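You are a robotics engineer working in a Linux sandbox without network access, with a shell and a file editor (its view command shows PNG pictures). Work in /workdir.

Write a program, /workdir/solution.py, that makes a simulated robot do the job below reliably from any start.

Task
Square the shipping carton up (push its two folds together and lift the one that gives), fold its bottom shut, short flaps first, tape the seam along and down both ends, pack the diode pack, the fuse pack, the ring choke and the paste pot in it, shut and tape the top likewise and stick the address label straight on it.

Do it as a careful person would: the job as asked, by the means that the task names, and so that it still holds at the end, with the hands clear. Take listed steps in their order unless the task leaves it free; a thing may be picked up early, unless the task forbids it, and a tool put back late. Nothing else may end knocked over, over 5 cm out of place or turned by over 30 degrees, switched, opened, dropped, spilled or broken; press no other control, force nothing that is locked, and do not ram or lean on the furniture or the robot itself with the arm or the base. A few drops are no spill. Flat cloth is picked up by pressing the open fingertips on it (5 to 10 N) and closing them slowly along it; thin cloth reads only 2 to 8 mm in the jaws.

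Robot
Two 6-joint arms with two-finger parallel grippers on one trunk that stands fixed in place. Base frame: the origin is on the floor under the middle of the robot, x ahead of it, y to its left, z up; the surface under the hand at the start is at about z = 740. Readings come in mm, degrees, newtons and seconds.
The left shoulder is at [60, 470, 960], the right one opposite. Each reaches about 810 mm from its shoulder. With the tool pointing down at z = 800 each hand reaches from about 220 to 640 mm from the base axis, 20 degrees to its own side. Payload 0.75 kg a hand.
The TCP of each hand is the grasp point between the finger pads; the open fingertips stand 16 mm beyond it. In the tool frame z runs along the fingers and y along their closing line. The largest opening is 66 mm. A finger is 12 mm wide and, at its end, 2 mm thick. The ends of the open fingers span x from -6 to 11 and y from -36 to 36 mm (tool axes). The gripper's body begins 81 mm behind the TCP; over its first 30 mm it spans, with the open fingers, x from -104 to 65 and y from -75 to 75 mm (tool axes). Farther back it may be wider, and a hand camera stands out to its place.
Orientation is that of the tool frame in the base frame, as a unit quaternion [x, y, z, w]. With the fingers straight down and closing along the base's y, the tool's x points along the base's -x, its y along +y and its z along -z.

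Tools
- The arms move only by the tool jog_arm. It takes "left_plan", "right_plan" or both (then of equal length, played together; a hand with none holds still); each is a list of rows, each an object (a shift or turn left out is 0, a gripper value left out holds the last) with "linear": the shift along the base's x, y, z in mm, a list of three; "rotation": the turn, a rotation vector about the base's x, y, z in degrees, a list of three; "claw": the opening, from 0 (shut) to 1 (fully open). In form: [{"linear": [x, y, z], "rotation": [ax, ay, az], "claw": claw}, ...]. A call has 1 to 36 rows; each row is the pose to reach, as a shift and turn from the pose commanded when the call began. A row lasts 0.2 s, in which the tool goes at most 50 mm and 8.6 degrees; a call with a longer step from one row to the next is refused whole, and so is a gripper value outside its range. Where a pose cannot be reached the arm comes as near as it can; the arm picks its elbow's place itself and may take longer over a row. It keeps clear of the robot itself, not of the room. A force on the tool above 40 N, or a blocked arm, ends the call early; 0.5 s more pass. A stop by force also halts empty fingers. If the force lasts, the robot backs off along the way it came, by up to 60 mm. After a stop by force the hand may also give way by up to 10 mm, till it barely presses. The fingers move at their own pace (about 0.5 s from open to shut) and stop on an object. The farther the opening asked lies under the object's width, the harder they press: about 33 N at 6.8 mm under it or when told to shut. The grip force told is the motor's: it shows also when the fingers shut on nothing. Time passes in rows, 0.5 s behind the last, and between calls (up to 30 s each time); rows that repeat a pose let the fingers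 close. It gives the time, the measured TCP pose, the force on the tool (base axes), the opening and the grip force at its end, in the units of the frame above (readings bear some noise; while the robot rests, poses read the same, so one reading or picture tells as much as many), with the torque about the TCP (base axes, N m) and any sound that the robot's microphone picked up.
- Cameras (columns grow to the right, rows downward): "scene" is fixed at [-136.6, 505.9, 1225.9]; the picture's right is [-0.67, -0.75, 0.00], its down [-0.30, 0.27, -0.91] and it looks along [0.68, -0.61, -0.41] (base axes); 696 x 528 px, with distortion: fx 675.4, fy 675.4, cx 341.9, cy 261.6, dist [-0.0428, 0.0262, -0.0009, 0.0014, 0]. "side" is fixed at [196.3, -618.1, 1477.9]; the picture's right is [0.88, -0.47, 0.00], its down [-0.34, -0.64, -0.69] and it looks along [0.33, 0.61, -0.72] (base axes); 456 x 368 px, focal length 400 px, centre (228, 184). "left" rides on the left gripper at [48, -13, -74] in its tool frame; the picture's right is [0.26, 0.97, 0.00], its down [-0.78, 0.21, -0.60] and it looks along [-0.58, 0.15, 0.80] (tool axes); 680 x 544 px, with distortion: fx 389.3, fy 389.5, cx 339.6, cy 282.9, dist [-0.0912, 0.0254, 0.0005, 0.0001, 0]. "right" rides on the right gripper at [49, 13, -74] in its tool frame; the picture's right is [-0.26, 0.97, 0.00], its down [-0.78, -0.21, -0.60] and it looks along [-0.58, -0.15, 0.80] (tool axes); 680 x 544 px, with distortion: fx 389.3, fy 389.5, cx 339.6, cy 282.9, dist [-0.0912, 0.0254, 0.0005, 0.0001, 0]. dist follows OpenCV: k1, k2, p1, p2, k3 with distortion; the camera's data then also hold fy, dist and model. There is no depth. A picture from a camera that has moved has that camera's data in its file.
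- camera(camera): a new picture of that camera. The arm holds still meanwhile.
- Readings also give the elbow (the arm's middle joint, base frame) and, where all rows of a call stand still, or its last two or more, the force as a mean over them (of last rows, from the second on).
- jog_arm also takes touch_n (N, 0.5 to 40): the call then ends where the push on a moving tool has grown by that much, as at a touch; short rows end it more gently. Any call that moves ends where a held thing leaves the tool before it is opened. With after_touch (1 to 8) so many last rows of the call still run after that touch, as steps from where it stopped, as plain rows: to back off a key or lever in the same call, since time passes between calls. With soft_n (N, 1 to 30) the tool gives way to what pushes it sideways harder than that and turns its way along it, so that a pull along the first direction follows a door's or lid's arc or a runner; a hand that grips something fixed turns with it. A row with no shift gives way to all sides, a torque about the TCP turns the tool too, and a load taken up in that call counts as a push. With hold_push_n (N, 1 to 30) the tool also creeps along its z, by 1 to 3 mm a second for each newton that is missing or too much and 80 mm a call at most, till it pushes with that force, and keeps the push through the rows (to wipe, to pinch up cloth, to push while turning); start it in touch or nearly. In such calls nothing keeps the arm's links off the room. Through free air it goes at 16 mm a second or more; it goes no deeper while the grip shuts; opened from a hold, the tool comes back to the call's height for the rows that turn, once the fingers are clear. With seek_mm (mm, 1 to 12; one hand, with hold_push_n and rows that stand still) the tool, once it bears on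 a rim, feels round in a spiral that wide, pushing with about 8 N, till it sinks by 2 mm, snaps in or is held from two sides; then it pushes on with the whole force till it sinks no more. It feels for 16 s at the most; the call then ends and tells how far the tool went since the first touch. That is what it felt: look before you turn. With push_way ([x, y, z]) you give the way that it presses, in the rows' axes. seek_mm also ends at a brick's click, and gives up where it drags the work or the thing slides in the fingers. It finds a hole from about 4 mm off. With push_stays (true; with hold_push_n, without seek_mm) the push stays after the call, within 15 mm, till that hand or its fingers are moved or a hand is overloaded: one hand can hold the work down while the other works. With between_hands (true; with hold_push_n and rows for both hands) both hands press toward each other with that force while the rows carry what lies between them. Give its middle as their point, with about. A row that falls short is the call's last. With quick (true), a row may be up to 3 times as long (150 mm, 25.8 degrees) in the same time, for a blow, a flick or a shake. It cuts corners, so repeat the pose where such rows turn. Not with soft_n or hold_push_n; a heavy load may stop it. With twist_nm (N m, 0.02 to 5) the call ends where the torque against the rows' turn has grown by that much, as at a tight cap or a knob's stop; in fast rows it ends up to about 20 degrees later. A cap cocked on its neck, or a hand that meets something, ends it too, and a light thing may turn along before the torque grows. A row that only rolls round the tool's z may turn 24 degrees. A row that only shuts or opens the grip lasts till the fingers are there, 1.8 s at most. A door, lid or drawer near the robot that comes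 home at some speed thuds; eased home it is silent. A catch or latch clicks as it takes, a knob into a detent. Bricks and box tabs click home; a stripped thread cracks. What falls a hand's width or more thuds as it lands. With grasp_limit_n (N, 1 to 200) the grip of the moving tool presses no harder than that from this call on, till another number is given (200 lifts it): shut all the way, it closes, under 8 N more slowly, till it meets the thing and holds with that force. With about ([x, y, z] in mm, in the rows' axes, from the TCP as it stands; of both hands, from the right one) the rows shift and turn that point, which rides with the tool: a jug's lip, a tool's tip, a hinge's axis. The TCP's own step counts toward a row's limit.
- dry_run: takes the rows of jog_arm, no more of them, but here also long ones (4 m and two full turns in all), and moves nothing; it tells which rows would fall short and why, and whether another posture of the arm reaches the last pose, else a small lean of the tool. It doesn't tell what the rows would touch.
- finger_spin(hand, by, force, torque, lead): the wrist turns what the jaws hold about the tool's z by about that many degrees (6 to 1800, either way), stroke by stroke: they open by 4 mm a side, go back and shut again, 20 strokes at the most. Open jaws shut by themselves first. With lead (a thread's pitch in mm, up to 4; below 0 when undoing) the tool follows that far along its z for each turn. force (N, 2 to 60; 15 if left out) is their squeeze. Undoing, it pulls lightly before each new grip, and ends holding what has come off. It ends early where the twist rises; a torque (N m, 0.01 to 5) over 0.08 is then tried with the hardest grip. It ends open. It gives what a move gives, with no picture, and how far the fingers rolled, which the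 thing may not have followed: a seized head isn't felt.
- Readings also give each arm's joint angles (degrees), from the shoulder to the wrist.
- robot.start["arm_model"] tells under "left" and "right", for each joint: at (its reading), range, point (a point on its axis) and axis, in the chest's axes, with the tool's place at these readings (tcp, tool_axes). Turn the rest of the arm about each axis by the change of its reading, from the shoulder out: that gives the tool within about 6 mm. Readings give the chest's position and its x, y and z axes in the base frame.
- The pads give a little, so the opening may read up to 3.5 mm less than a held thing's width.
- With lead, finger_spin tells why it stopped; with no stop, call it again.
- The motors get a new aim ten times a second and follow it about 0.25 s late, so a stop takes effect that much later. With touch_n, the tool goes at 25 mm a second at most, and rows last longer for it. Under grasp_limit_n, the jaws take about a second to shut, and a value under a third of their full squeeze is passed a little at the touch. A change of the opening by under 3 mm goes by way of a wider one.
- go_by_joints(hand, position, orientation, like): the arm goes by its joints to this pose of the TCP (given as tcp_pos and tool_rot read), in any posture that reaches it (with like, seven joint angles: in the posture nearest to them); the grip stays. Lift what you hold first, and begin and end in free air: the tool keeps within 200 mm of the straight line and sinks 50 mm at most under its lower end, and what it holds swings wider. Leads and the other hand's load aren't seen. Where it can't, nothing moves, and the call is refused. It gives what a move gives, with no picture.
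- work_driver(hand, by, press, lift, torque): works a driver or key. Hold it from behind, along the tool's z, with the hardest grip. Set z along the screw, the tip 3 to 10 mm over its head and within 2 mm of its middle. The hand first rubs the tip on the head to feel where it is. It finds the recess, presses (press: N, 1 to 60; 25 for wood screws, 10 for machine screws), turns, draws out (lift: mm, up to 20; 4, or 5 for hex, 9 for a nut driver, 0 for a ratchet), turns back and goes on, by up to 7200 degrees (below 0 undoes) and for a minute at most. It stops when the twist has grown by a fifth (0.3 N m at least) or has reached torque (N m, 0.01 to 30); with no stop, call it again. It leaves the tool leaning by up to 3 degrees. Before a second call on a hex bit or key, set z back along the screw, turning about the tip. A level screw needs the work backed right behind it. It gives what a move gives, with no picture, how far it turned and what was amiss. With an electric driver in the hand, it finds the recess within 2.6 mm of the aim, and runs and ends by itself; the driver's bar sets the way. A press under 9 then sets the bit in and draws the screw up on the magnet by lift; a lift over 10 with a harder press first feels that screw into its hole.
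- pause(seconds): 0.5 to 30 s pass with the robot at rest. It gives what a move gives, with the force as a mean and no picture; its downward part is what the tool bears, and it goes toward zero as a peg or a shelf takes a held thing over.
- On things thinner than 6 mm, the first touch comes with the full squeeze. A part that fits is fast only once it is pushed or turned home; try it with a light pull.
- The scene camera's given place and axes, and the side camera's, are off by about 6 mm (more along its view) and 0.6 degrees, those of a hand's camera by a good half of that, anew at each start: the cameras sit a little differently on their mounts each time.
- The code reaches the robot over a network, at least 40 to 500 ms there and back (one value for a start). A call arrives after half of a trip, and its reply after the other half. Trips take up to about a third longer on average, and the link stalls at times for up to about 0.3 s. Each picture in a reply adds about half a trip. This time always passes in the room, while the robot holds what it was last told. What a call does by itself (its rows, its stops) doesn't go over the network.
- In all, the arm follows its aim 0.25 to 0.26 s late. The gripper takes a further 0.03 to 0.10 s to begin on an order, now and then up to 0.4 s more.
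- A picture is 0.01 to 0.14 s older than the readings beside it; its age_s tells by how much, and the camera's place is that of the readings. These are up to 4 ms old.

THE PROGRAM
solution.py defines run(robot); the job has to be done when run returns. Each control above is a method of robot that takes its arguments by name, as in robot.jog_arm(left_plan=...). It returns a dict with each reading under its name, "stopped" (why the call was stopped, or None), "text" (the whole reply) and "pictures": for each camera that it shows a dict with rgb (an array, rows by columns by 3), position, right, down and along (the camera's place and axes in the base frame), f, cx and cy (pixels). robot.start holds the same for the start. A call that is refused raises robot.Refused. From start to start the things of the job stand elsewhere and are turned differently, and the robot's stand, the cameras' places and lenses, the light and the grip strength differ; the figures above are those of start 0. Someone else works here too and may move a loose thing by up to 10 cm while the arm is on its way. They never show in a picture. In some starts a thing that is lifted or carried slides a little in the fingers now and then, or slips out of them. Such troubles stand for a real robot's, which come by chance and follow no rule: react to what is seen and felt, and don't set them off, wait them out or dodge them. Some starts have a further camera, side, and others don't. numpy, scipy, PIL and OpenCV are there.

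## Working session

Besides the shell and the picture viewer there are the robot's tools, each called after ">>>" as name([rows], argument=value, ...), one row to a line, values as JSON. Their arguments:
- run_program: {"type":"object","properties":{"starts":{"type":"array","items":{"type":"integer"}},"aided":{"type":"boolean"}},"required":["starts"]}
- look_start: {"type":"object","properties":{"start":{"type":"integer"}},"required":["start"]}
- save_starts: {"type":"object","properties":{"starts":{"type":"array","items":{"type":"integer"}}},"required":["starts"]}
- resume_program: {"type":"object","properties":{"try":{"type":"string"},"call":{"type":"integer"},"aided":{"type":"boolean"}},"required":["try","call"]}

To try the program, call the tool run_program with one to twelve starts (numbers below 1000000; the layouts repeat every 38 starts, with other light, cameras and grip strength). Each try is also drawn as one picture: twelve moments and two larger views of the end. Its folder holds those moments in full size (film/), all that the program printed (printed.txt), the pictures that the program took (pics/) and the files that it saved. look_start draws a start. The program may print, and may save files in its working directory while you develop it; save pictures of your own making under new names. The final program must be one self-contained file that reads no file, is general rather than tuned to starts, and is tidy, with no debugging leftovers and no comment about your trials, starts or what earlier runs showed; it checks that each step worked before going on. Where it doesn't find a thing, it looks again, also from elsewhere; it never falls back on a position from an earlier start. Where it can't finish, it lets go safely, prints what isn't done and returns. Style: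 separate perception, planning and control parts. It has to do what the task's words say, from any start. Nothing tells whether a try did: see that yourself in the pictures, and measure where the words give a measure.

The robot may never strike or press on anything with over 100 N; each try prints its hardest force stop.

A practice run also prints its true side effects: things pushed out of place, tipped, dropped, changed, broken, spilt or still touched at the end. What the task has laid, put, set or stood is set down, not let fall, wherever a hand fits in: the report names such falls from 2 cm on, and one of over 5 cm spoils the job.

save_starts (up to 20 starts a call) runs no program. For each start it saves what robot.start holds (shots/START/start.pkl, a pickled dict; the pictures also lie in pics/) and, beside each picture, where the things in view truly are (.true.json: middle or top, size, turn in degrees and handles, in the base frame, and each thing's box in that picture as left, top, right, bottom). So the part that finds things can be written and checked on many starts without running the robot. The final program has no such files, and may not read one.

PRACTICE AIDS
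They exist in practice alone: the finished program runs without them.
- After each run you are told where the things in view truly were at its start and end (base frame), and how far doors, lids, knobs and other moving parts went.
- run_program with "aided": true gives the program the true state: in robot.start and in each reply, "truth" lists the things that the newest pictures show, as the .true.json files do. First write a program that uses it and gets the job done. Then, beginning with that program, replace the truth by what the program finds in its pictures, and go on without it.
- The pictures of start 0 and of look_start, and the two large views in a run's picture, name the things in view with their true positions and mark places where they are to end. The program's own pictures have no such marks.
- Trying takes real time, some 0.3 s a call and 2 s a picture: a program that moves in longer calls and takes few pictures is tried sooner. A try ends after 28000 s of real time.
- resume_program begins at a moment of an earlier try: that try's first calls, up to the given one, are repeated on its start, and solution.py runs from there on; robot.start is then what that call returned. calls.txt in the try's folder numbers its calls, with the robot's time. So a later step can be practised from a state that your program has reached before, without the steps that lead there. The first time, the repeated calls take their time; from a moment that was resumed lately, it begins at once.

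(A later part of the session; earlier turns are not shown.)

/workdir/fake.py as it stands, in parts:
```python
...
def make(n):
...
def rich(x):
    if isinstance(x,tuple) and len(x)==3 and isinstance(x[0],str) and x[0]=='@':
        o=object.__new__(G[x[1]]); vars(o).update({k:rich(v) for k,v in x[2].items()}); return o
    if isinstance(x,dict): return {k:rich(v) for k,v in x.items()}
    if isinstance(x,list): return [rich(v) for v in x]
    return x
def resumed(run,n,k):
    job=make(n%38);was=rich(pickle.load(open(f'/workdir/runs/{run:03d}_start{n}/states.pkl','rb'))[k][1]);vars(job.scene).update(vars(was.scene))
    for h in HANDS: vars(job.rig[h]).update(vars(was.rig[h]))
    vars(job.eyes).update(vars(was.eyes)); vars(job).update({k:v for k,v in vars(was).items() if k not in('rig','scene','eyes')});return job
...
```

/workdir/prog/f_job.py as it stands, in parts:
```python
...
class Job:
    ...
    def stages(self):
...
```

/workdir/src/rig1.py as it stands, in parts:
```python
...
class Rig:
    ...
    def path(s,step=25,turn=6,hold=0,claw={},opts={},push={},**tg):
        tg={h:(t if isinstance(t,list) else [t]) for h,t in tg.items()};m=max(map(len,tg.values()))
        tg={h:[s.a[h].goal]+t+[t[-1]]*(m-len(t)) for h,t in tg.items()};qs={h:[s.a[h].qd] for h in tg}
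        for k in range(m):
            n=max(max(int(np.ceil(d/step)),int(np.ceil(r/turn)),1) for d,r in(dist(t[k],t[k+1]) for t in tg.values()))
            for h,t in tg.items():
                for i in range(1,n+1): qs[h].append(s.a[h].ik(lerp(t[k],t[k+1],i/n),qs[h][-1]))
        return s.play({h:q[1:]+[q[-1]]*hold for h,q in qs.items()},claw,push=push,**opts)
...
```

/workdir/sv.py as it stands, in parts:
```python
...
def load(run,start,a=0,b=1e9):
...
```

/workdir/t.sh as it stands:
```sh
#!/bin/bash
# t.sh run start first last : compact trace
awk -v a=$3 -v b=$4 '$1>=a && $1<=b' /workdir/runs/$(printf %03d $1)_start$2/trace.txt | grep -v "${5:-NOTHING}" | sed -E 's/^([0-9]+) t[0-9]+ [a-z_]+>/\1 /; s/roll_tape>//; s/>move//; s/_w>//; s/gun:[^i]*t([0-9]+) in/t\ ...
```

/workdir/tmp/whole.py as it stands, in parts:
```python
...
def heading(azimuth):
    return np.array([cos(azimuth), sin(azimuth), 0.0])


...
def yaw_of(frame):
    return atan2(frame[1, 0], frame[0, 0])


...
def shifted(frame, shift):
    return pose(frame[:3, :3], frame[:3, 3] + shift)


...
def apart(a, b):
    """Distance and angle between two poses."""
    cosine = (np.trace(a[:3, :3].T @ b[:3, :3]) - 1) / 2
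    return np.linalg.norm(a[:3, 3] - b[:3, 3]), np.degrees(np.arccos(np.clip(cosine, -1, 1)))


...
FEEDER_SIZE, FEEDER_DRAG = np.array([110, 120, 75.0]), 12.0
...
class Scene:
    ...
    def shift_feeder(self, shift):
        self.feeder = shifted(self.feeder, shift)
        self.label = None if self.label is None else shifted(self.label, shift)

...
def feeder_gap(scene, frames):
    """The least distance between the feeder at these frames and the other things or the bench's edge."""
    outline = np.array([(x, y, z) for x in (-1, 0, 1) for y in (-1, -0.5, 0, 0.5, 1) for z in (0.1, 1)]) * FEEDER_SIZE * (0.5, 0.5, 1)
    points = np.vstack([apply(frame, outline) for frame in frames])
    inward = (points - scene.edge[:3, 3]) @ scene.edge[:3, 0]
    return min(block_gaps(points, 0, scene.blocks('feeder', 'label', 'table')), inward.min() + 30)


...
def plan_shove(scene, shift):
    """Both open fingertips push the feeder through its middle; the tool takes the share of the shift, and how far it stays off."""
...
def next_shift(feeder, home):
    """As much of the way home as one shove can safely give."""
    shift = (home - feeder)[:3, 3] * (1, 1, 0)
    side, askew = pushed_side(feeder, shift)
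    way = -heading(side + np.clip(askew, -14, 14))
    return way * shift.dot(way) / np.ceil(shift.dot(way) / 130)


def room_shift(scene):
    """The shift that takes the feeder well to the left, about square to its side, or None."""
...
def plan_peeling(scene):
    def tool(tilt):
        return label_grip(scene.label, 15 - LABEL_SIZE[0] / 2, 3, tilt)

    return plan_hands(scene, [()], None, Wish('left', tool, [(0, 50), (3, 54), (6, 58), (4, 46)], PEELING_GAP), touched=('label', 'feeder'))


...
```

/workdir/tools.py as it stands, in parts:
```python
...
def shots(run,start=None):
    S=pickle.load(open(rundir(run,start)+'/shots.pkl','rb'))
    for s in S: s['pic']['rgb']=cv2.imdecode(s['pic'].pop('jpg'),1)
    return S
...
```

```bash
cd /workdir; grep -E "TROUBLE|FAILED" runs/078_start*/out.txt | cut -c1-220; cat build.py; ls
```

```text
runs/078_start100/out.txt:TROUBLE the tape does not stick to the flaps @ 319 tape>roll_tape>lay_top>_t
runs/078_start101/out.txt:TROUBLE the fuse pack is not where it was seen @ 399 pack>fetch_good>take>confirm>_t
runs/078_start104/out.txt:TROUBLE stopped in row 5 (right hand): the held thing left the tool; the commanded pose is now the measured one @ 468 pack>fetch_good>take>move>_t
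runs/078_start104/out.txt:TROUBLE stopped in row 1 (right hand): the held thing left the tool; the commanded pose is now the measured one @ 469 recover>withdraw>stay>_t
runs/078_start104/out.txt:TROUBLE the paste pot is not where it was seen @ 574 pack>fetch_good>take>confirm>_t
runs/078_start104/out.txt:TROUBLE the tape tore @ 748 tape>roll_tape>lay>_t
runs/078_start106/out.txt:TROUBLE the fuse pack is not where it was seen @ 468 pack>fetch_good>take>confirm>_t
runs/078_start91/out.txt:TROUBLE stopped in row 4 (right hand): the force on the tool passed its limit at 42 N (the readings are from after the stop); the commanded pose is now the measured one @ 100 open_carton>feel_dow
runs/078_start91/out.txt:TROUBLE stopped in row 5 (right hand): the held thing left the tool; the commanded pose is now the measured one @ 494 pack>fetch_good>take>move>_t
runs/078_start91/out.txt:TROUBLE the fuse pack is not where it was seen @ 521 pack>fetch_good>take>confirm>_t
runs/078_start91/out.txt:TROUBLE the paste pot is not where it was seen @ 600 pack>fetch_good>take>confirm>_t
runs/078_start91/out.txt:TROUBLE the paste pot is not where it was seen @ 611 pack>fetch_good>take>confirm>_t
runs/078_start91/out.txt:TROUBLE the label feeder is out of reach @ 966 restore_feeder>shove_feeder>_t
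runs/078_start91/out.txt:TROUBLE the label feeder is out of reach @ 976 restore_feeder>shove_feeder>_t
runs/078_start91/out.txt:TROUBLE the label feeder is out of reach @ 986 restore_feeder>shove_feeder>_t
runs/078_start91/out.txt:TROUBLE the label feeder is out of reach @ 996 restore_feeder>shove_feeder>_t
runs/078_start91/out.txt:TROUBLE the label feeder is out of reach @ 1006 restore_feeder>shove_feeder>_t
runs/078_start91/out.txt:TROUBLE the label feeder is out of reach @ 1016 restore_feeder>shove_feeder>_t
runs/078_start91/out.txt:TROUBLE the label feeder is out of reach @ 1026 restore_feeder>shove_feeder>_t
runs/078_start91/out.txt:TROUBLE the label feeder is out of reach @ 1036 restore_feeder>shove_feeder>_t
runs/078_start91/out.txt:1036 FAILED ("Trouble(Trouble('the label feeder is out of reach'))", ['attempt'])
runs/078_start96/out.txt:TROUBLE stopped in row 2 (right hand): the force on the tool passed its limit at 50 N (the readings are from after the stop); the commanded pose is now the measured one @ 95 open_carton>approach>
runs/078_start99/out.txt:TROUBLE stopped in row 5 (left hand): the held thing left the tool; the commanded pose is now the measured one @ 402 pack>fetch_good>take>move>_t
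runs/078_start99/out.txt:TROUBLE the paste pot is not where it was seen @ 547 pack>fetch_good>take>confirm>_t
"""build.py [final] | [key=value ...]: writes solution.py; the dev form loads dev.py with those settings."""
import glob,re,sys
parts=[re.sub(r'^(from [a-z]_\w+ import \*\n)+\s*','',open(p).read()) for p in sorted(glob.glob('/workdir/prog/[a-z]_*.py'))]
code='\n\n'.join(parts)
open('/workdir/tmp/whole.py','w').write(code)
if sys.argv[1:]!=['final']:
    code+=f"\n\nSETTINGS = dict({', '.join(sys.argv[1:])})\n"+open('/workdir/dev.py').read()
open('/workdir/solution.py','w').write(code)
ba1.py
ba2.py
ba3.py
ba4.py
build.py
chk.py
cr.py
dev.py
dry.py
ed.py
fake.py
g1.py
g2.py
g3.py
g4.py
g5.py
g6.py
hull.py
o.sh
off.py
pics
prog
prog_72
prog_74
prog_76
prog_77
prog_78
py
runs
shots
show.py
sn.py
solution.py
src
start0
sv.py
t.sh
tmp
tools.py
```

```bash
cd /workdir; grep -n "def restore_feeder" -B2 -A32 prog/f_job.py; grep -n "def shove_feeder" -A50 prog/f_job.py; grep -n "def make_room" -A40 prog/f_job.py; tail -30 runs/078_start91/out.txt | cut -c1-250; cat runs/078_start91/printed.txt | tail -5 | cut -c1-250
```

```text
265-            self.shove_feeder(shift)
266-
267:    def restore_feeder(self):
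268-        scene, home = self.scene, self.feeder_home
269-        if home is not None:
270-            self.find_feeder()
271-            self.bring(functools.partial(yielding_scores, home=home), grid((400, 460, 520), (-170, -230), (0, -45)))
272-            for tolerated in (15, 28, 32, 36, 38):
273-                if apart(scene.feeder, home)[0] > tolerated:
274-                    self.shove_feeder(next_shift(scene.feeder, home))
275-            distance, angle = apart(scene.feeder, home)
276-            if distance > 42 or angle > 27:
277-                raise Trouble('the label feeder is not back in its place')
278-        self.rest(*HANDS)
279-
280-    # ---- Moving the carton
281-
282-    def bring(self, scores, seeds):
283-        """Moves the carton until it stands where scores(scene, carton) are good."""
284-        scene = self.scene
285-        for moving in (3, 6, 9, 12, 48, 60):
286-            start = scene.carton
287-            score, goal = best_place(start, seeds, lambda there: itertools.chain(scores(scene, there), reaching_scores(scene, start, there)), moving)
288-            if score <= GRAZING:
289-                raise Trouble('there is no room for the carton')
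290-            if goal is start:
291-                return start
292-            self.drag(goal) if start.skew < 45 else self.draw(goal) if start.pinchable else self.carry(goal)
293-            self.eyes.see_carton()
294-            seeds = [(*goal.middle[:2], yaw_of(goal.frame))]
295-        raise Trouble('the carton does not go where it is led')
296-
297-    def drag(self, goal):
298-        """Slides the flat carton toward the goal: with both hands, or without a turn with the right one alone."""
299-        rig, scene = self.rig, self.scene
237:    def shove_feeder(self, shift):
238-        rig, scene = self.rig, self.scene
239-        plan = plan_shove(scene, shift)
240-        if plan.score < 0:
241-            raise Trouble('the label feeder is out of reach')
242-        (hand, tool), = plan.tools.items()
243-        self.rest(OTHER[hand])
244-        self.approach(plan.poses(0, 15), {hand: FULL_GAP}, 30, check=False)
245-        rig.move(step=5, **{hand: tool(0, 0)})
246-        rig.stay(3, pushes={hand: FEEDER_DRAG * unit(shift)})
247-        parts = int(np.linalg.norm(shift) / 50) + 1
248-        for part in range(parts):
249-            rig.move(step=8, **{hand: tool((part + 1) / parts, 0)})
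250-            if apart(rig[hand].tool, rig[hand].goal)[0] > 35:
251-                raise Trouble('the label feeder does not slide')
252-            scene.shift_feeder(shift / parts)
253-        rig.move(step=8, pushes={hand: NO_PUSH}, **{hand: tool(1, 25)})
254-        self.leave(hand, back=30)
255-        self.rest('right')
256-        self.find_feeder()
257-
258-    def make_room(self):
259-        """Slides the label feeder aside if it stands in the left hand's way."""
260-        if self.tries:
261-            self.find_feeder()
262-        shift = room_shift(self.scene)
263-        if shift is not None:
264-            self.feeder_home = self.scene.feeder if self.feeder_home is None else self.feeder_home
265-            self.shove_feeder(shift)
266-
267-    def restore_feeder(self):
268-        scene, home = self.scene, self.feeder_home
269-        if home is not None:
270-            self.find_feeder()
271-            self.bring(functools.partial(yielding_scores, home=home), grid((400, 460, 520), (-170, -230), (0, -45)))
272-            for tolerated in (15, 28, 32, 36, 38):
273-                if apart(scene.feeder, home)[0] > tolerated:
274-                    self.shove_feeder(next_shift(scene.feeder, home))
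275-            distance, angle = apart(scene.feeder, home)
276-            if distance > 42 or angle > 27:
277-                raise Trouble('the label feeder is not back in its place')
278-        self.rest(*HANDS)
279-
280-    # ---- Moving the carton
281-
282-    def bring(self, scores, seeds):
283-        """Moves the carton until it stands where scores(scene, carton) are good."""
284-        scene = self.scene
285-        for moving in (3, 6, 9, 12, 48, 60):
286-            start = scene.carton
287-            score, goal = best_place(start, seeds, lambda there: itertools.chain(scores(scene, there), reaching_scores(scene, start, there)), moving)
258:    def make_room(self):
259-        """Slides the label feeder aside if it stands in the left hand's way."""
260-        if self.tries:
261-            self.find_feeder()
262-        shift = room_shift(self.scene)
263-        if shift is not None:
264-            self.feeder_home = self.scene.feeder if self.feeder_home is None else self.feeder_home
265-            self.shove_feeder(shift)
266-
267-    def restore_feeder(self):
268-        scene, home = self.scene, self.feeder_home
269-        if home is not None:
270-            self.find_feeder()
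271-            self.bring(functools.partial(yielding_scores, home=home), grid((400, 460, 520), (-170, -230), (0, -45)))
272-            for tolerated in (15, 28, 32, 36, 38):
273-                if apart(scene.feeder, home)[0] > tolerated:
274-                    self.shove_feeder(next_shift(scene.feeder, home))
275-            distance, angle = apart(scene.feeder, home)
276-            if distance > 42 or angle > 27:
277-                raise Trouble('the label feeder is not back in its place')
278-        self.rest(*HANDS)
279-
280-    # ---- Moving the carton
281-
282-    def bring(self, scores, seeds):
283-        """Moves the carton until it stands where scores(scene, carton) are good."""
284-        scene = self.scene
285-        for moving in (3, 6, 9, 12, 48, 60):
286-            start = scene.carton
287-            score, goal = best_place(start, seeds, lambda there: itertools.chain(scores(scene, there), reaching_scores(scene, start, there)), moving)
288-            if score <= GRAZING:
289-                raise Trouble('there is no room for the carton')
290-            if goal is start:
291-                return start
292-            self.drag(goal) if start.skew < 45 else self.draw(goal) if start.pinchable else self.carry(goal)
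293-            self.eyes.see_carton()
294-            seeds = [(*goal.middle[:2], yaw_of(goal.frame))]
295-        raise Trouble('the carton does not go where it is led')
296-
297-    def drag(self, goal):
298-        """Slides the flat carton toward the goal: with both hands, or without a turn with the right one alone."""
770 !! ['heard: rip, rip']
775 !! ['heard: rip, rip']
776 !! ['heard: rip, rip']
786 !! ['heard: snap, rip']
788 !! ['heard: snap']
820   see mine[ 418 -258  789]y-5 sk90 up[90 90 90 90] -> mine[ 419 -258  789]y-5 sk90 up[90 90 90 90] | true  c[ 424 -261  787]y174t90
== 17 sticking the label on call 820 t0 real 2726
820   carry [ 430. -130.] -25
840   see mine[ 400 -195  789]y-25 sk90 up[90 90 90 90] -> mine[ 402 -200  789]y-22 sk90 up[90 90 90 90] | true  c[ 406 -204  787]y157t90
895   see mine[ 402 -200  789]y-22 sk90 up[90 90 90 90] -> mine[ 401 -199  789]y-22 sk90 up[90 90 90 90] | true  c[ 406 -203  787]y157t90
== 18 putting the label feeder back call 895 t0 real 3015
899   carry [ 412. -182.] 15
918   see mine[ 431 -251  789]y15 sk90 up[90 90 90 90] -> mine[ 428 -250  789]y7 sk90 up[90 90 90 90] | true  c[ 432 -253  787]y-174t90
TROUBLE the label feeder is out of reach @ 966 restore_feeder>shove_feeder>_t
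972   see mine[ 428 -250  789]y7 sk90 up[90 90 90 90] -> mine[ 427 -251  789]y7 sk90 up[90 90 92 92] | true  c[ 432 -253  787]y-174t90
TROUBLE the label feeder is out of reach @ 976 restore_feeder>shove_feeder>_t
982   see mine[ 427 -251  789]y7 sk90 up[90 90 92 92] -> mine[ 427 -251  789]y7 sk90 up[90 90 92 92] | true  c[ 432 -253  787]y-174t90
TROUBLE the label feeder is out of reach @ 986 restore_feeder>shove_feeder>_t
992   see mine[ 427 -251  789]y7 sk90 up[90 90 92 92] -> mine[ 427 -250  789]y7 sk90 up[90 90 92 92] | true  c[ 432 -253  787]y-174t90
TROUBLE the label feeder is out of reach @ 996 restore_feeder>shove_feeder>_t
1002   see mine[ 427 -250  789]y7 sk90 up[90 90 92 92] -> mine[ 426 -251  789]y6 sk90 up[90 90 92 92] | true  c[ 432 -253  787]y-174t90
TROUBLE the label feeder is out of reach @ 1006 restore_feeder>shove_feeder>_t
1012   see mine[ 426 -251  789]y6 sk90 up[90 90 92 92] -> mine[ 427 -250  789]y7 sk90 up[90 90 92 92] | true  c[ 432 -253  787]y-174t90
TROUBLE the label feeder is out of reach @ 1016 restore_feeder>shove_feeder>_t
1022   see mine[ 427 -250  789]y7 sk90 up[90 90 92 92] -> mine[ 427 -251  789]y7 sk90 up[90 90 92 92] | true  c[ 432 -253  787]y-174t90
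TROUBLE the label feeder is out of reach @ 1026 restore_feeder>shove_feeder>_t
1032   see mine[ 427 -251  789]y7 sk90 up[90 90 92 92] -> mine[ 427 -251  789]y7 sk90 up[90 90 92 92] | true  c[ 432 -253  787]y-174t90
TROUBLE the label feeder is out of reach @ 1036 restore_feeder>shove_feeder>_t
1036 FAILED ("Trouble(Trouble('the label feeder is out of reach'))", ['attempt'])
== end call 1046 t2655 real 3483 cpu 79
```

```bash
cd /workdir; ls runs/078_start91; grep -n "feeder" prog/d_stages.py prog/d_planning.py | head -60
```

```text
calls.txt
film
film.png
out.txt
pics
printed.txt
shots.pkl
solution.py
states.pkl
trace.txt
prog/d_stages.py:190:# ---- Making room. The left hand can only just reach the carton, and the label feeder may stand in its way.
prog/d_stages.py:192:ROOMY = 230.0    # a feeder this far to the left hinders nothing
prog/d_stages.py:195:def feeder_gap(scene, frames):
prog/d_stages.py:196:    """The least distance between the feeder at these frames and the other things or the bench's edge."""
prog/d_stages.py:200:    return min(block_gaps(points, 0, scene.blocks('feeder', 'label', 'table')), inward.min() + 30)
prog/d_stages.py:203:def pushed_side(feeder, shift):
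prog/d_stages.py:206:    askew = wrap(back - yaw_of(feeder), 90)
prog/d_stages.py:211:    """Both open fingertips push the feeder through its middle; the tool takes the share of the shift, and how far it stays off."""
prog/d_stages.py:212:    side, askew = pushed_side(scene.feeder, shift)
prog/d_stages.py:213:    half = np.abs(heading(side) @ scene.feeder[:3, :3]) @ FEEDER_SIZE / 2
prog/d_stages.py:214:    face = flat_pose(*scene.feeder[:3, 3] - unit(shift) * half / cos(askew) + 24 * Z, side)
prog/d_stages.py:220:    there = replace(scene, feeder=shifted(scene.feeder, shift), label=None)
prog/d_stages.py:222:                           touched=('table', 'feeder')) for hand in HANDS), key=lambda plan: plan.score)
prog/d_stages.py:225:def next_shift(feeder, home):
prog/d_stages.py:227:    shift = (home - feeder)[:3, 3] * (1, 1, 0)
prog/d_stages.py:228:    side, askew = pushed_side(feeder, shift)
prog/d_stages.py:234:    """The shift that takes the feeder well to the left, about square to its side, or None."""
prog/d_stages.py:237:        there.shift_feeder(shift)
prog/d_stages.py:238:        return min(feeder_gap(scene, [shifted(scene.feeder, share * shift) for share in (0.25, 0.5, 0.75, 1)]) + 4,
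prog/d_stages.py:241:    square = yaw_of(scene.feeder) + 90
prog/d_stages.py:242:    for length in np.arange(ROOMY - scene.feeder[1, 3], 40, -20):
prog/d_stages.py:250:    yield clearance(replace(scene, feeder=home, label=None), [carton]).min() - 15
prog/d_stages.py:799:    return plan_hands(scene, [()], None, Wish('left', tool, [(0, 50), (3, 54), (6, 58), (4, 46)], PEELING_GAP), touched=('label', 'feeder'))
```

```bash
cd /workdir; sed -n 188,256p prog/d_stages.py; cat runs/078_start91/printed.txt | tail -30 | cut -c1-300; ./t.sh 78 91 918 968 | cut -c1-200 | head -70
```

```text
# ---- Making room. The left hand can only just reach the carton, and the label feeder may stand in its way.

ROOMY = 230.0    # a feeder this far to the left hinders nothing


def feeder_gap(scene, frames):
    """The least distance between the feeder at these frames and the other things or the bench's edge."""
    outline = np.array([(x, y, z) for x in (-1, 0, 1) for y in (-1, -0.5, 0, 0.5, 1) for z in (0.1, 1)]) * FEEDER_SIZE * (0.5, 0.5, 1)
    points = np.vstack([apply(frame, outline) for frame in frames])
    inward = (points - scene.edge[:3, 3]) @ scene.edge[:3, 0]
    return min(block_gaps(points, 0, scene.blocks('feeder', 'label', 'table')), inward.min() + 30)


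def pushed_side(feeder, shift):
    """The outward azimuth of the side on which to push for that shift, and how far askew the push then is."""
    back = atan2(-shift[1], -shift[0])
    askew = wrap(back - yaw_of(feeder), 90)
    return back - askew, askew


def plan_shove(scene, shift):
    """Both open fingertips push the feeder through its middle; the tool takes the share of the shift, and how far it stays off."""
    side, askew = pushed_side(scene.feeder, shift)
    half = np.abs(heading(side) @ scene.feeder[:3, :3]) @ FEEDER_SIZE / 2
    face = flat_pose(*scene.feeder[:3, 3] - unit(shift) * half / cos(askew) + 24 * Z, side)

    def tool(stance, share, out):
        return shifted(face @ touching(stance, out * X, X, FULL_GAP), share * shift)

    options = [(cost + abs(tilt) / 8, rot_x(tilt) @ stance) for tilt in (0, -12, 12) for cost, stance in stances((0,), (40, 30, 50, 60), (0, 180))]
    there = replace(scene, feeder=shifted(scene.feeder, shift), label=None)
    return max((plan_hands(there, [(0, 15), (0.5, 0), (1, 0)], None, Wish(hand, tool, options, FULL_GAP, 54, standoff=30),
                           touched=('table', 'feeder')) for hand in HANDS), key=lambda plan: plan.score)


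def next_shift(feeder, home):
    """As much of the way home as one shove can safely give."""
    shift = (home - feeder)[:3, 3] * (1, 1, 0)
    side, askew = pushed_side(feeder, shift)
    way = -heading(side + np.clip(askew, -14, 14))
    return way * shift.dot(way) / np.ceil(shift.dot(way) / 130)


def room_shift(scene):
    """The shift that takes the feeder well to the left, about square to its side, or None."""
    def score(shift):
        there = replace(scene)
        there.shift_feeder(shift)
        return min(feeder_gap(scene, [shifted(scene.feeder, share * shift) for share in (0.25, 0.5, 0.75, 1)]) + 4,
                   plan_shove(scene, shift).score, plan_peeling(there).score, 8)

    square = yaw_of(scene.feeder) + 90
    for length in np.arange(ROOMY - scene.feeder[1, 3], 40, -20):
        shift = max((length * heading(square + swing) for swing in (0, -8, 8, -16, 16)), key=score)
        if score(shift) > 0:
            return shift
    return None


def yielding_scores(scene, carton, home):
    yield clearance(replace(scene, feeder=home, label=None), [carton]).min() - 15


# ---- Squaring up. In the carton's footing the left fold lies at x = -100 and the right one at +240.

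def plan_drag(scene, way, hands):
    """Fingertips that press on the flat carton and take it along; two of them stand well apart, so as to turn it."""
919 shove_feeder>rest>travel |r [326 -371 996] e[0 2 -1] F[1 0 5] g65.9/0 c[432 -253 787]y-174t90 
921 shove_feeder>approach>travel |l [389 324 784] e[-1 0 0] F[3 0 4] g65.6/0 c[432 -253 787]y-174t90 
922 shove_feeder>approach |l [383 306 761] e[-1 1 0] F[2 0 3] g65.6/0 c[432 -253 787]y-174t90 
923 shove_feeder>approach>settle |l [385 303 761] e[1 -2 0] F[-8 0 4] g65.6/0 c[432 -253 787]y-174t90 
924 shove_feeder>approach>settle |l [385 304 761] e[1 -1 0] F[2 -1 3] g65.6/0 c[432 -253 787]y-174t90 
925 shove_feeder>approach>settle |l [384 306 762] e[-1 1 0] F[6 0 -1] g65.6/0 c[432 -253 787]y-174t90 
926 shove_feeder |l [381 291 761] e[1 0 0] F[8 0 -6] g65.6/0 c[432 -253 787]y-174t90 
927 shove_feeder>stay |l [381 290 761] e[1 -1 0] F[8 9 -5] g65.5/0 c[432 -253 787]y-174t90 
928 shove_feeder |l [382 255 761] e[5 3 -1] F[-4 13 4] g65.6/0 c[432 -253 787]y-174t90 
929 shove_feeder |l [379 218 760] e[4 5 -1] F[-4 14 6] g65.6/0 c[432 -253 787]y-174t90 
930 shove_feeder |l [381 182 761] e[8 8 0] F[-3 17 4] g65.6/0 c[432 -253 787]y-174t90 
931 shove_feeder |l [382 199 762] e[2 1 1] F[9 -3 -8] g65.6/0 c[432 -253 787]y-174t90 
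932 shove_feeder>leave |l [388 217 783] e[3 0 -2] F[8 -3 -6] g65.6/0 c[432 -253 787]y-174t90 
933 shove_feeder>rest>travel |r [325 -372 993] e[-1 0 -4] F[0 0 0] g65.9/0 c[432 -253 787]y-174t90 
934 shove_feeder>find_feeder>find>look>travel |l [299 191 1000] e[1 0 1] F[0 0 -6] g65.6/0 c[432 -253 787]y-174t90 
936 shove_feeder>find_feeder>find>look>travel |l [255 150 962] e[-1 -2 -2] F[1 -1 4] g65.6/0 c[432 -253 787]y-174t90 
938 shove_feeder>rest>travel |r [325 -372 993] e[-1 0 -4] F[0 1 0] g65.9/0 c[432 -253 787]y-174t90 
939 shove_feeder>approach>travel |l [360 223 784] e[-1 -1 -1] F[1 -1 3] g65.6/0 c[432 -253 787]y-174t90 
940 shove_feeder>approach |l [356 207 761] e[1 1 0] F[-6 3 4] g65.6/0 c[432 -253 787]y-174t90 
941 shove_feeder |l [352 193 761] e[1 1 0] F[-4 2 4] g65.6/0 c[432 -253 787]y-174t90 
942 shove_feeder>stay |l [351 192 761] e[1 0 0] F[0 9 -1] g65.6/0 c[432 -253 787]y-174t90 
943 shove_feeder |l [356 166 762] e[7 7 1] F[-4 14 3] g65.6/0 c[432 -253 787]y-174t90 
944 shove_feeder |l [355 133 763] e[8 8 1] F[-2 18 5] g66.0/0 c[432 -253 787]y-174t90 
945 shove_feeder |l [355 153 760] e[1 3 -1] F[8 -5 -9] g65.7/0 c[432 -253 787]y-174t90 
946 shove_feeder>leave |l [361 169 784] e[1 2 0] F[7 -4 -7] g65.7/0 c[432 -253 787]y-174t90 
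947 shove_feeder>rest>travel |r [326 -372 994] e[0 0 -4] F[-1 -1 -2] g65.9/0 c[432 -253 787]y-174t90 
948 shove_feeder>find_feeder>find>look>travel |l [283 150 1000] e[2 2 1] F[1 0 -7] g65.7/0 c[432 -253 787]y-174t90 
950 shove_feeder>find_feeder>find>look>travel |l [242 106 962] e[0 0 -2] F[0 1 1] g65.7/0 c[432 -253 787]y-174t90 
952 shove_feeder>rest>travel |r [326 -372 995] e[0 0 -2] F[-2 -1 -3] g65.9/0 c[432 -253 787]y-174t90 
953 shove_feeder>approach>travel |l [342 174 785] e[-1 3 1] F[-6 4 4] g65.7/0 c[432 -253 787]y-174t90 
954 shove_feeder>approach |l [339 152 763] e[1 0 1] F[-6 4 5] g65.7/0 c[432 -253 787]y-174t90 
955 shove_feeder>approach>settle |l [337 153 761] e[0 0 0] F[4 0 4] g65.7/0 c[432 -253 787]y-174t90 
956 shove_feeder |l [334 140 760] e[0 2 -1] F[-6 6 5] g65.7/0 c[432 -253 787]y-174t90 
957 shove_feeder>stay |l [336 139 760] e[2 1 -1] F[0 14 4] g65.7/0 c[432 -253 787]y-174t90 
958 shove_feeder |l [338 105 760] e[6 6 -1] F[-3 17 4] g65.7/0 c[432 -253 787]y-174t90 
959 shove_feeder |l [338 65 759] e[7 6 -3] F[-4 18 5] g65.7/0 c[432 -253 787]y-174t90 
960 shove_feeder |l [336 83 759] e[-1 0 -2] F[8 -7 -7] g65.7/0 c[432 -253 787]y-174t90 
961 shove_feeder>leave |l [341 102 782] e[-1 0 -2] F[8 -5 -7] g65.7/0 c[432 -253 787]y-174t90 
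962 shove_feeder>rest>travel |r [327 -371 997] e[1 1 -1] F[2 3 1] g65.9/0 c[432 -253 787]y-174t90 
963 shove_feeder>find_feeder>find>look>travel |l [274 87 995] e[-1 0 -3] F[0 -1 -7] g65.7/0 c[432 -253 787]y-174t90 
965 shove_feeder>find_feeder>find>look>travel |l [230 44 966] e[1 -1 2] F[-2 2 1] g65.7/0 c[432 -253 787]y-174t90 
967 withdraw>stay |r [327 -372 997] e[0 0 0] F[2 1 -1] g65.9/0 c[432 -253 787]y-174t90 
968 withdraw>stay |l [230 44 965] e[0 0 -1] F[-4 10 -4] g65.7/0 c[432 -253 787]y-174t90 
```

```bash
cd /workdir; cat > tmp/w1.py <<'E'
import pickle,sys,numpy as np
sys.path.insert(0,'/workdir/tmp')
import whole as W
sys.modules['solution']=W
import __main__
class U(pickle.Unpickler):
    def find_class(s,m,n):
        try: return super().find_class(m,n)
        except Exception: return getattr(W,n)
f=open('runs/078_start91/states.pkl','rb')
st=U(f).load()
print(type(st), list(st.keys()) if isinstance(st,dict) else len(st))
k=sorted(st)[-1]
print(k, type(st[k]))
v=st[k]
if isinstance(v,bytes):
    import io; v=U(io.BytesIO(v)).load()
print(type(v), v.keys() if isinstance(v,dict) else (len(v) if isinstance(v,tuple) else vars(v).keys()))
E
./py tmp/w1.py; head -30 tmp/u6.py; grep -n -i "feeder" runs/078_start91/out.txt | head -20 | cut -c1-200; wc runs/078_start91/printed.txt
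```

```text
<class 'dict'> [0, 1, 2, 3, 4, 5, 6, 7, 8, 9, 10, 11, 12, 13, 14, 15, 16, 17, 18]
18 <class 'tuple'>
<class 'tuple'> 3
from fake import *
run,n,k=map(int,sys.argv[1:4]); job=resumed(run,n,k); LOG=[]
_sh=Job.shove_feeder
Job.shove_feeder=lambda self,sh:(LOG.append(f'shove{sh[:2].round()}'),_sh(self,sh))
for kk in ('drag','draw','carry'):
    def w(self,goal,f=getattr(Job,kk),k=kk):
        LOG.append(k+where(goal));return f(self,goal)
    setattr(Job,kk,w)
for i,(name,stage) in list(enumerate(job.stages()))[k:]:
    t=time.process_time()
    try: stage()
    except Exception as e:
        print(n,'FAIL',i,name,LOG,traceback.format_exc(limit=-3) if not isinstance(e,Trouble) else (e,[f.name for f in traceback.extract_tb(e.__traceback__)[1:]]));break
    LOG.append(f'[{i}:{time.process_time()-t:.0f}s]')
else: print(n,'ok',' '.join(LOG))
83:== 18 putting the label feeder back call 895 t0 real 3015
86:TROUBLE the label feeder is out of reach @ 966 restore_feeder>shove_feeder>_t
88:TROUBLE the label feeder is out of reach @ 976 restore_feeder>shove_feeder>_t
90:TROUBLE the label feeder is out of reach @ 986 restore_feeder>shove_feeder>_t
92:TROUBLE the label feeder is out of reach @ 996 restore_feeder>shove_feeder>_t
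94:TROUBLE the label feeder is out of reach @ 1006 restore_feeder>shove_feeder>_t
96:TROUBLE the label feeder is out of reach @ 1016 restore_feeder>shove_feeder>_t
98:TROUBLE the label feeder is out of reach @ 1026 restore_feeder>shove_feeder>_t
100:TROUBLE the label feeder is out of reach @ 1036 restore_feeder>shove_feeder>_t
101:1036 FAILED ("Trouble(Trouble('the label feeder is out of reach'))", ['attempt'])
0 0 0 runs/078_start91/printed.txt
```

```bash
cd /workdir; cat > tmp/w1.py <<'E'
from fake import *
job=resumed(78,91,18)
h=job.feeder_home; print(h[:3,3], yaw_of(h), job.scene.feeder[:3,3], yaw_of(job.scene.feeder), FEEDER_SIZE)
print(job.scene.gun[:3,3] if hasattr(job.scene,'gun') else None)
E
./py tmp/w1.py; grep -n "def resumed" -A25 fake.py; grep -n "truth\|feeder" dev.py | head -30; grep -n "def find_feeder" -A16 prog/f_job.py; sed -n 1040,1047p runs/078_start91/trace.txt | cut -c1-300
```

```text
[359.2  -7.4 736.5] -16.75 [372.3 226.1 737.2] -18.0 [110. 120.  75.]
[ 609.9 -542.2  768.6]
65:def resumed(run,n,k):
66-    job=make(n%38);was=rich(pickle.load(open(f'/workdir/runs/{run:03d}_start{n}/states.pkl','rb'))[k][1]);vars(job.scene).update(vars(was.scene))
67-    for h in HANDS: vars(job.rig[h]).update(vars(was.rig[h]))
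68-    vars(job.eyes).update(vars(was.eyes)); vars(job).update({k:v for k,v in vars(was).items() if k not in('rig','scene','eyes')});return job
69-def gaps(job,h):
70-    a=job.rig[h];c,r=arm_balls(h,a.target,a.tool_balls());o=job.rig[OTHER[h]].balls()
71-    return a.target.round(),{k:round(float(block_gaps(c,r,v))) for k,v in job.scene.solids().items() if block_gaps(c,r,v)<40},round(float(ball_gaps(c,r,*o)))
72-def where(c): return f'({c.middle[0]:.0f},{c.middle[1]:.0f},{yaw_of(c.frame):.0f})' if c is not None else ''
73-if __name__=='__main__':
74-    _sh=Job.shove_feeder
75-    Job.shove_feeder=lambda self,sh:(LOG.append(f'shove{sh[:2].round()}'),_sh(self,sh))
76-    for k in ('drag','draw','carry'):
77-        def w(self,goal,f=getattr(Job,k),k=k):
78-            LOG.append(k+where(goal));return f(self,goal)
79-        setattr(Job,k,w)
80-    for n in map(int,sys.argv[1:]):
81-        job=make(n);t0=time.process_time();LOG=[]
82-        for k in COUNT: COUNT[k]=0
83-        for k,(name,stage) in enumerate(job.stages()):
84-            t=time.process_time()
85-            try: stage()
86-            except Exception as e:
87-                print(n,'FAIL',k,name,LOG,traceback.format_exc(limit=-3) if not isinstance(e,Trouble) or VERBOSE else (e,[f.name for f in traceback.extract_tb(e.__traceback__)[1:]]));pickle.dump(G['vars'](job.scene) if 0 else 0,open('/dev/null','wb'));break
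88-            LOG.append(f'[{k}:{time.process_time()-t:.0f}s]')
89-        else: print(n,'ok',' '.join(LOG),COUNT,f'{time.process_time()-t0:.0f}s')
4:    """counts calls, keeps pictures and truth"""
5:    def __init__(s, robot): s.r=robot; s.start=robot.start; s.Refused=robot.Refused; s.n=0; s.truth={}; s.last=robot.start; s.note(robot.start)
7:        s.fresh={t['name'].replace('shipping carton','c'):t for t in rep.get('truth') or []}; s.truth.update(s.fresh); s.last=rep
21:    SHOTS.append(dict(n=SPY.n,stage=STAGE[0],cam=hand,pic=p,frame=frame,arms=arms,readings=readings,truth=dict(SPY.truth),fresh=list(SPY.fresh),tag=callers(),scene=pickle.dumps(plain(JOB.scene)),tint=JOB.rig[hand].tint))
82:        SPY.n,was,SPY.truth=states[first]; was=rich(was); vars(job.scene).update(vars(was.scene))
88:            states[k]=pickle.loads(pickle.dumps((SPY.n,plain(job),SPY.truth))); STAGE[0]=k; print(f"== {k} {name} call {SPY.n} t{SPY.last.get('t',0):.0f} real {time.time()-t0:.0f}")
93:            states[k+1]=pickle.loads(pickle.dumps((SPY.n,plain(job),SPY.truth)))
210:    def find_feeder(self, reach=120):
211-        """Finds the feeder by its label, or by its own outline once that is gone; returns the views."""
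212-        scene = self.scene
213-        if scene.label is None:
214-            scene.feeder, views = self.eyes.find('feeder', scene.feeder, ('left',), 40, 20, distance=380)
215-        else:
216-            scene.label, views = self.eyes.find('label', scene.label, ('left',), reach, 50, 3, 300)
217-            scene.feeder = scene.label @ pose(None, (30, 0, -FEEDER_SIZE[2]))
218-        return views
219-
220-    def survey(self):
221-        scene, eyes = self.scene, self.eyes
222-        scene.label = flat_pose(350, 130, scene.table + FEEDER_SIZE[2], 0)
223-        views = self.find_feeder(200)
224-        scene.table = scene.feeder[2, 3]
225-        scene.tray, over_tray = eyes.find('tray', flat_pose(575, 190, scene.table, 0), ('left',), 170)
226-        for name in GOODS:
```

```bash
cd /workdir; cat > tmp/w1.py <<'E'
from fake import *
job=resumed(78,91,18)
h=job.feeder_home
S=pickle.load(open('runs/078_start91/shots.pkl','rb'))
for s in S:
    if s['n']>930 and s['n']<1000:
        sc=rich(pickle.loads(s['scene']))
        t=[v for k,v in s['truth'].items() if 'feeder' in k]
        print(s['n'],sc.feeder[:3,3].round(),round(yaw_of(sc.feeder)),np.round(apart(sc.feeder,h)),[{k:v for k,v in x.items() if k in('middle','top','turn')} for x in t])
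        last=sc
s=S[8];print([v for k,v in s['truth'].items() if 'feeder' in k])
sh=next_shift(last.feeder,h);print(sh)
p=plan_shove(last,sh);print(p.score)
print({k:(getattr(last,k)[:3,3].round(),yaw_of(getattr(last,k))) for k in ('tray','feeder')})
E
./py tmp/w1.py
```

```text
935 [367. 109. 737.] -17 [117.   0.] [{}]
937 [367. 109. 737.] -17 [117.   0.] [{}]
949 [342.  60. 737.] -18 [70.  1.] [{}]
951 [342.  60. 737.] -18 [70.  1.] [{}]
964 [327.  -6. 737.] -16 [33.  0.] [{}]
966 [327.  -6. 737.] -16 [33.  0.] [{}]
970 [312.   5. 737.] -15 [49.  1.] [{}]
972 [312.   5. 737.] -15 [49.  1.] [{}]
974 [312.   5. 737.] -15 [49.  1.] [{}]
976 [312.   5. 737.] -15 [49.  1.] [{}]
980 [313.   5. 737.] -15 [48.  2.] [{}]
982 [313.   5. 737.] -15 [48.  2.] [{}]
984 [313.   5. 737.] -15 [48.  2.] [{}]
986 [313.   5. 737.] -15 [48.  2.] [{}]
990 [313.   4. 737.] -16 [48.  0.] [{}]
992 [313.   4. 737.] -16 [48.  0.] [{}]
994 [313.   4. 737.] -16 [48.  0.] [{}]
996 [313.   4. 737.] -16 [48.  0.] [{}]
[{'name': 'label feeder', 'centre': [356.0, -9.0, 777.0], 'size': [120.0, 118.0, 75.0], 'yaw': -107.0, 'tilt': 0, 'foot_top_z': [740.0, 815.0]}]
[ 46.3 -11.2  -0. ]
-21.934646700454095
{'tray': (array([577., 107., 736.]), np.float64(19.749999999999996)), 'feeder': (array([313.,   4., 737.]), np.float64(-16.5))}
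```

```bash
cd /workdir; cat > tmp/w1.py <<'E'
from fake import *
import glob
for d in sorted(glob.glob('runs/07[5-8]_start*/shots.pkl')):
    S=pickle.load(open(d,'rb'))
    seq=[]
    for s in S:
        t=[v for k,v in s['truth'].items() if 'feeder' in k]
        if t:
            v=(int(t[0]['centre'][0]),int(t[0]['centre'][1]),int(t[0]['yaw']))
            if not seq or np.abs(np.subtract(v,seq[-1][1])).max()>3: seq.append((s['n'],v))
    if len(seq)>1: print(d[5:18],seq,round(np.hypot(*np.subtract(seq[0][1],seq[-1][1])[:2])))
E
./py tmp/w1.py
```

```text
076_start32/s [(4, (386, 126, -89)), (65, (374, 214, -90)), (880, (375, 130, -90))] 12
076_start35/s [(7, (359, 147, -68)), (67, (341, 178, -69)), (838, (351, 149, -69))] 8
076_start36/s [(4, (340, 150, -90)), (64, (361, 223, -90)), (1313, (345, 153, -79))] 6
076_start44/s [(4, (379, 95, -79)), (65, (344, 218, -80)), (880, (368, 94, -79))] 11
076_start51/s [(4, (375, 84, -72)), (66, (344, 212, -74)), (909, (362, 153, -73)), (923, (380, 86, -74))] 5
076_start54/s [(4, (390, 50, -90)), (66, (386, 218, -89)), (822, (387, 134, -88)), (836, (390, 52, -88))] 2
076_start60/s [(4, (373, 98, -101)), (67, (371, 220, -102)), (986, (349, 107, -102))] 26
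076_start65/s [(4, (353, 149, -76)), (64, (339, 222, -77)), (540, (355, 151, -76))] 3
076_start67/s [(4, (383, 140, -115)), (65, (414, 210, -117)), (798, (382, 147, -116))] 7
077_start113/ [(4, (340, 150, -90)), (64, (361, 222, -91)), (902, (346, 150, -80))] 6
077_start78/s [(4, (366, 182, -99)), (65, (373, 223, -99)), (825, (367, 183, -99))] 1
077_start79/s [(4, (383, 153, -108)), (65, (407, 219, -109)), (866, (386, 159, -109))] 7
077_start80/s [(4, (348, 170, -84)), (64, (359, 226, -85)), (824, (362, 169, -85))] 14
077_start87/s [(4, (456, 138, -96)), (64, (452, 205, -97)), (230, (444, 145, -97))] 14
078_start100/ [(4, (383, 59, -66)), (66, (321, 203, -67)), (921, (351, 132, -67)), (935, (380, 62, -67))] 4
078_start101/ [(4, (374, 149, -93)), (64, (363, 229, -93)), (796, (361, 153, -93))] 14
078_start104/ [(4, (399, 98, -96)), (65, (389, 219, -97)), (976, (375, 112, -98))] 28
078_start106/ [(4, (364, 121, -114)), (65, (406, 216, -115)), (858, (371, 127, -112))] 9
078_start81/s [(4, (418, 90, -84)), (66, (382, 215, -86)), (834, (396, 95, -84))] 23
078_start87/s [(4, (456, 138, -96)), (65, (453, 202, -97)), (791, (445, 145, -98))] 13
078_start88/s [(4, (363, 133, -88)), (64, (355, 228, -88)), (881, (359, 134, -87))] 4
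078_start91/s [(4, (356, -9, -107)), (67, (371, 224, -108)), (935, (343, 125, -107)), (949, (327, 73, -107)), (964, (309, 4, -106))] 49
078_start93/s [(4, (400, 110, -95)), (65, (389, 221, -96)), (880, (379, 115, -97))] 22
078_start95/s [(4, (379, 155, -82)), (64, (360, 217, -83)), (794, (370, 158, -82))] 9
078_start96/s [(4, (390, 150, -90)), (64, (380, 222, -99)), (888, (372, 158, -98))] 20
078_start99/s [(4, (423, 133, -95)), (68, (416, 226, -95)), (861, (409, 140, -95))] 16
```

```bash
cd /workdir; nproc; cat > tmp/w2.py <<'E'
from fake import *
for n in map(int,sys.argv[1:]):
    job=make(n); st=job.stages()
    try:
        st[0][1](); st[1][1]()
    except Exception as e: print(n,'x',e)
    scene=job.scene
    def score(shift):
        there = replace(scene)
        there.shift_feeder(shift)
        return [round(v) for v in (feeder_gap(scene, [shifted(scene.feeder, share * shift) for share in (0.25, 0.5, 0.75, 1)]) + 4, plan_shove(scene, shift).score, plan_peeling(there).score)]
    s=room_shift(scene)
    if s is None: continue
    sq=yaw_of(scene.feeder)+90; L=np.linalg.norm(s); lat=s@heading(sq+90)
    if abs(lat)>24: print(n,scene.feeder[:2,3].round(),round(sq),'L',round(L),'lat',round(lat),{sw:score(L*heading(sq+sw)) for sw in (0,-8,8,-12,12,-16,16)})
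E
seq 0 37 | timeout 100 xargs -P 8 -n 5 ./py tmp/w2.py
```

```text
2
5 [422.  90.] 96 L 140 lat 39 {0: [50, -12, 20], -8: [40, -17, 20], 8: [31, 0, 16], -12: [30, -19, 20], 12: [22, 0, 14], -16: [21, -20, 20], 16: [12, 1, 12]}
32 [390. 127.] 91 L 103 lat 29 {0: [43, 1, 16], -8: [30, 0, 20], 8: [47, 2, 14], -12: [23, 0, 20], 12: [49, 3, 11], -16: [16, 0, 20], 16: [51, 3, 11]}
22 [377.  97.] 79 L 133 lat 37 {0: [32, 3, 16], -8: [14, 2, 15], 8: [43, 4, 12], -12: [6, 2, 15], 12: [47, 5, 9], -16: [-6, 2, 14], 16: [49, 5, 8]}
23 [427. 132.] 85 L 98 lat 27 {0: [53, 0, 18], -8: [40, -10, 17], 8: [60, 0, 19], -12: [33, -10, 17], 12: [62, 0, 20], -16: [26, -10, 16], 16: [63, 0, 20]}
12 [367. 133.] 92 L 97 lat 27 {0: [61, 4, 11], -8: [55, 3, 14], 8: [47, 5, 11], -12: [48, 3, 14], 12: [40, 5, 11], -16: [42, 3, 17], 16: [34, 6, 7]}
28 [403.  98.] 84 L 132 lat 36 {0: [53, 0, 19], -8: [36, 0, 17], 8: [57, 1, 19], -12: [27, 0, 17], 12: [60, 1, 15], -16: [18, 0, 16], 16: [62, 2, 11]}
29 [386. 138.] 65 L 92 lat 25 {0: [-6, 14, 4], -8: [-6, 15, 3], 8: [-4, 13, 5], -12: [-6, 16, 2], 12: [7, 12, 5], -16: [-6, 16, 2], 16: [13, 10, 6]}
15 [360. -10.] 73 L 240 lat 66 {0: [-6, 3, 11], -8: [-6, 1, 8], 8: [9, 1, 14], -12: [-6, 1, 7], 12: [17, 3, 9], -16: [-6, 1, 6], 16: [25, 3, 6]}
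16 [394.  50.] 90 L 180 lat 50 {0: [34, 1, 17], -8: [10, 0, 20], 8: [43, 3, 12], -12: [-6, 0, 20], 12: [47, 4, 11], -16: [-6, 0, 20], 16: [43, 6, 11]}
```

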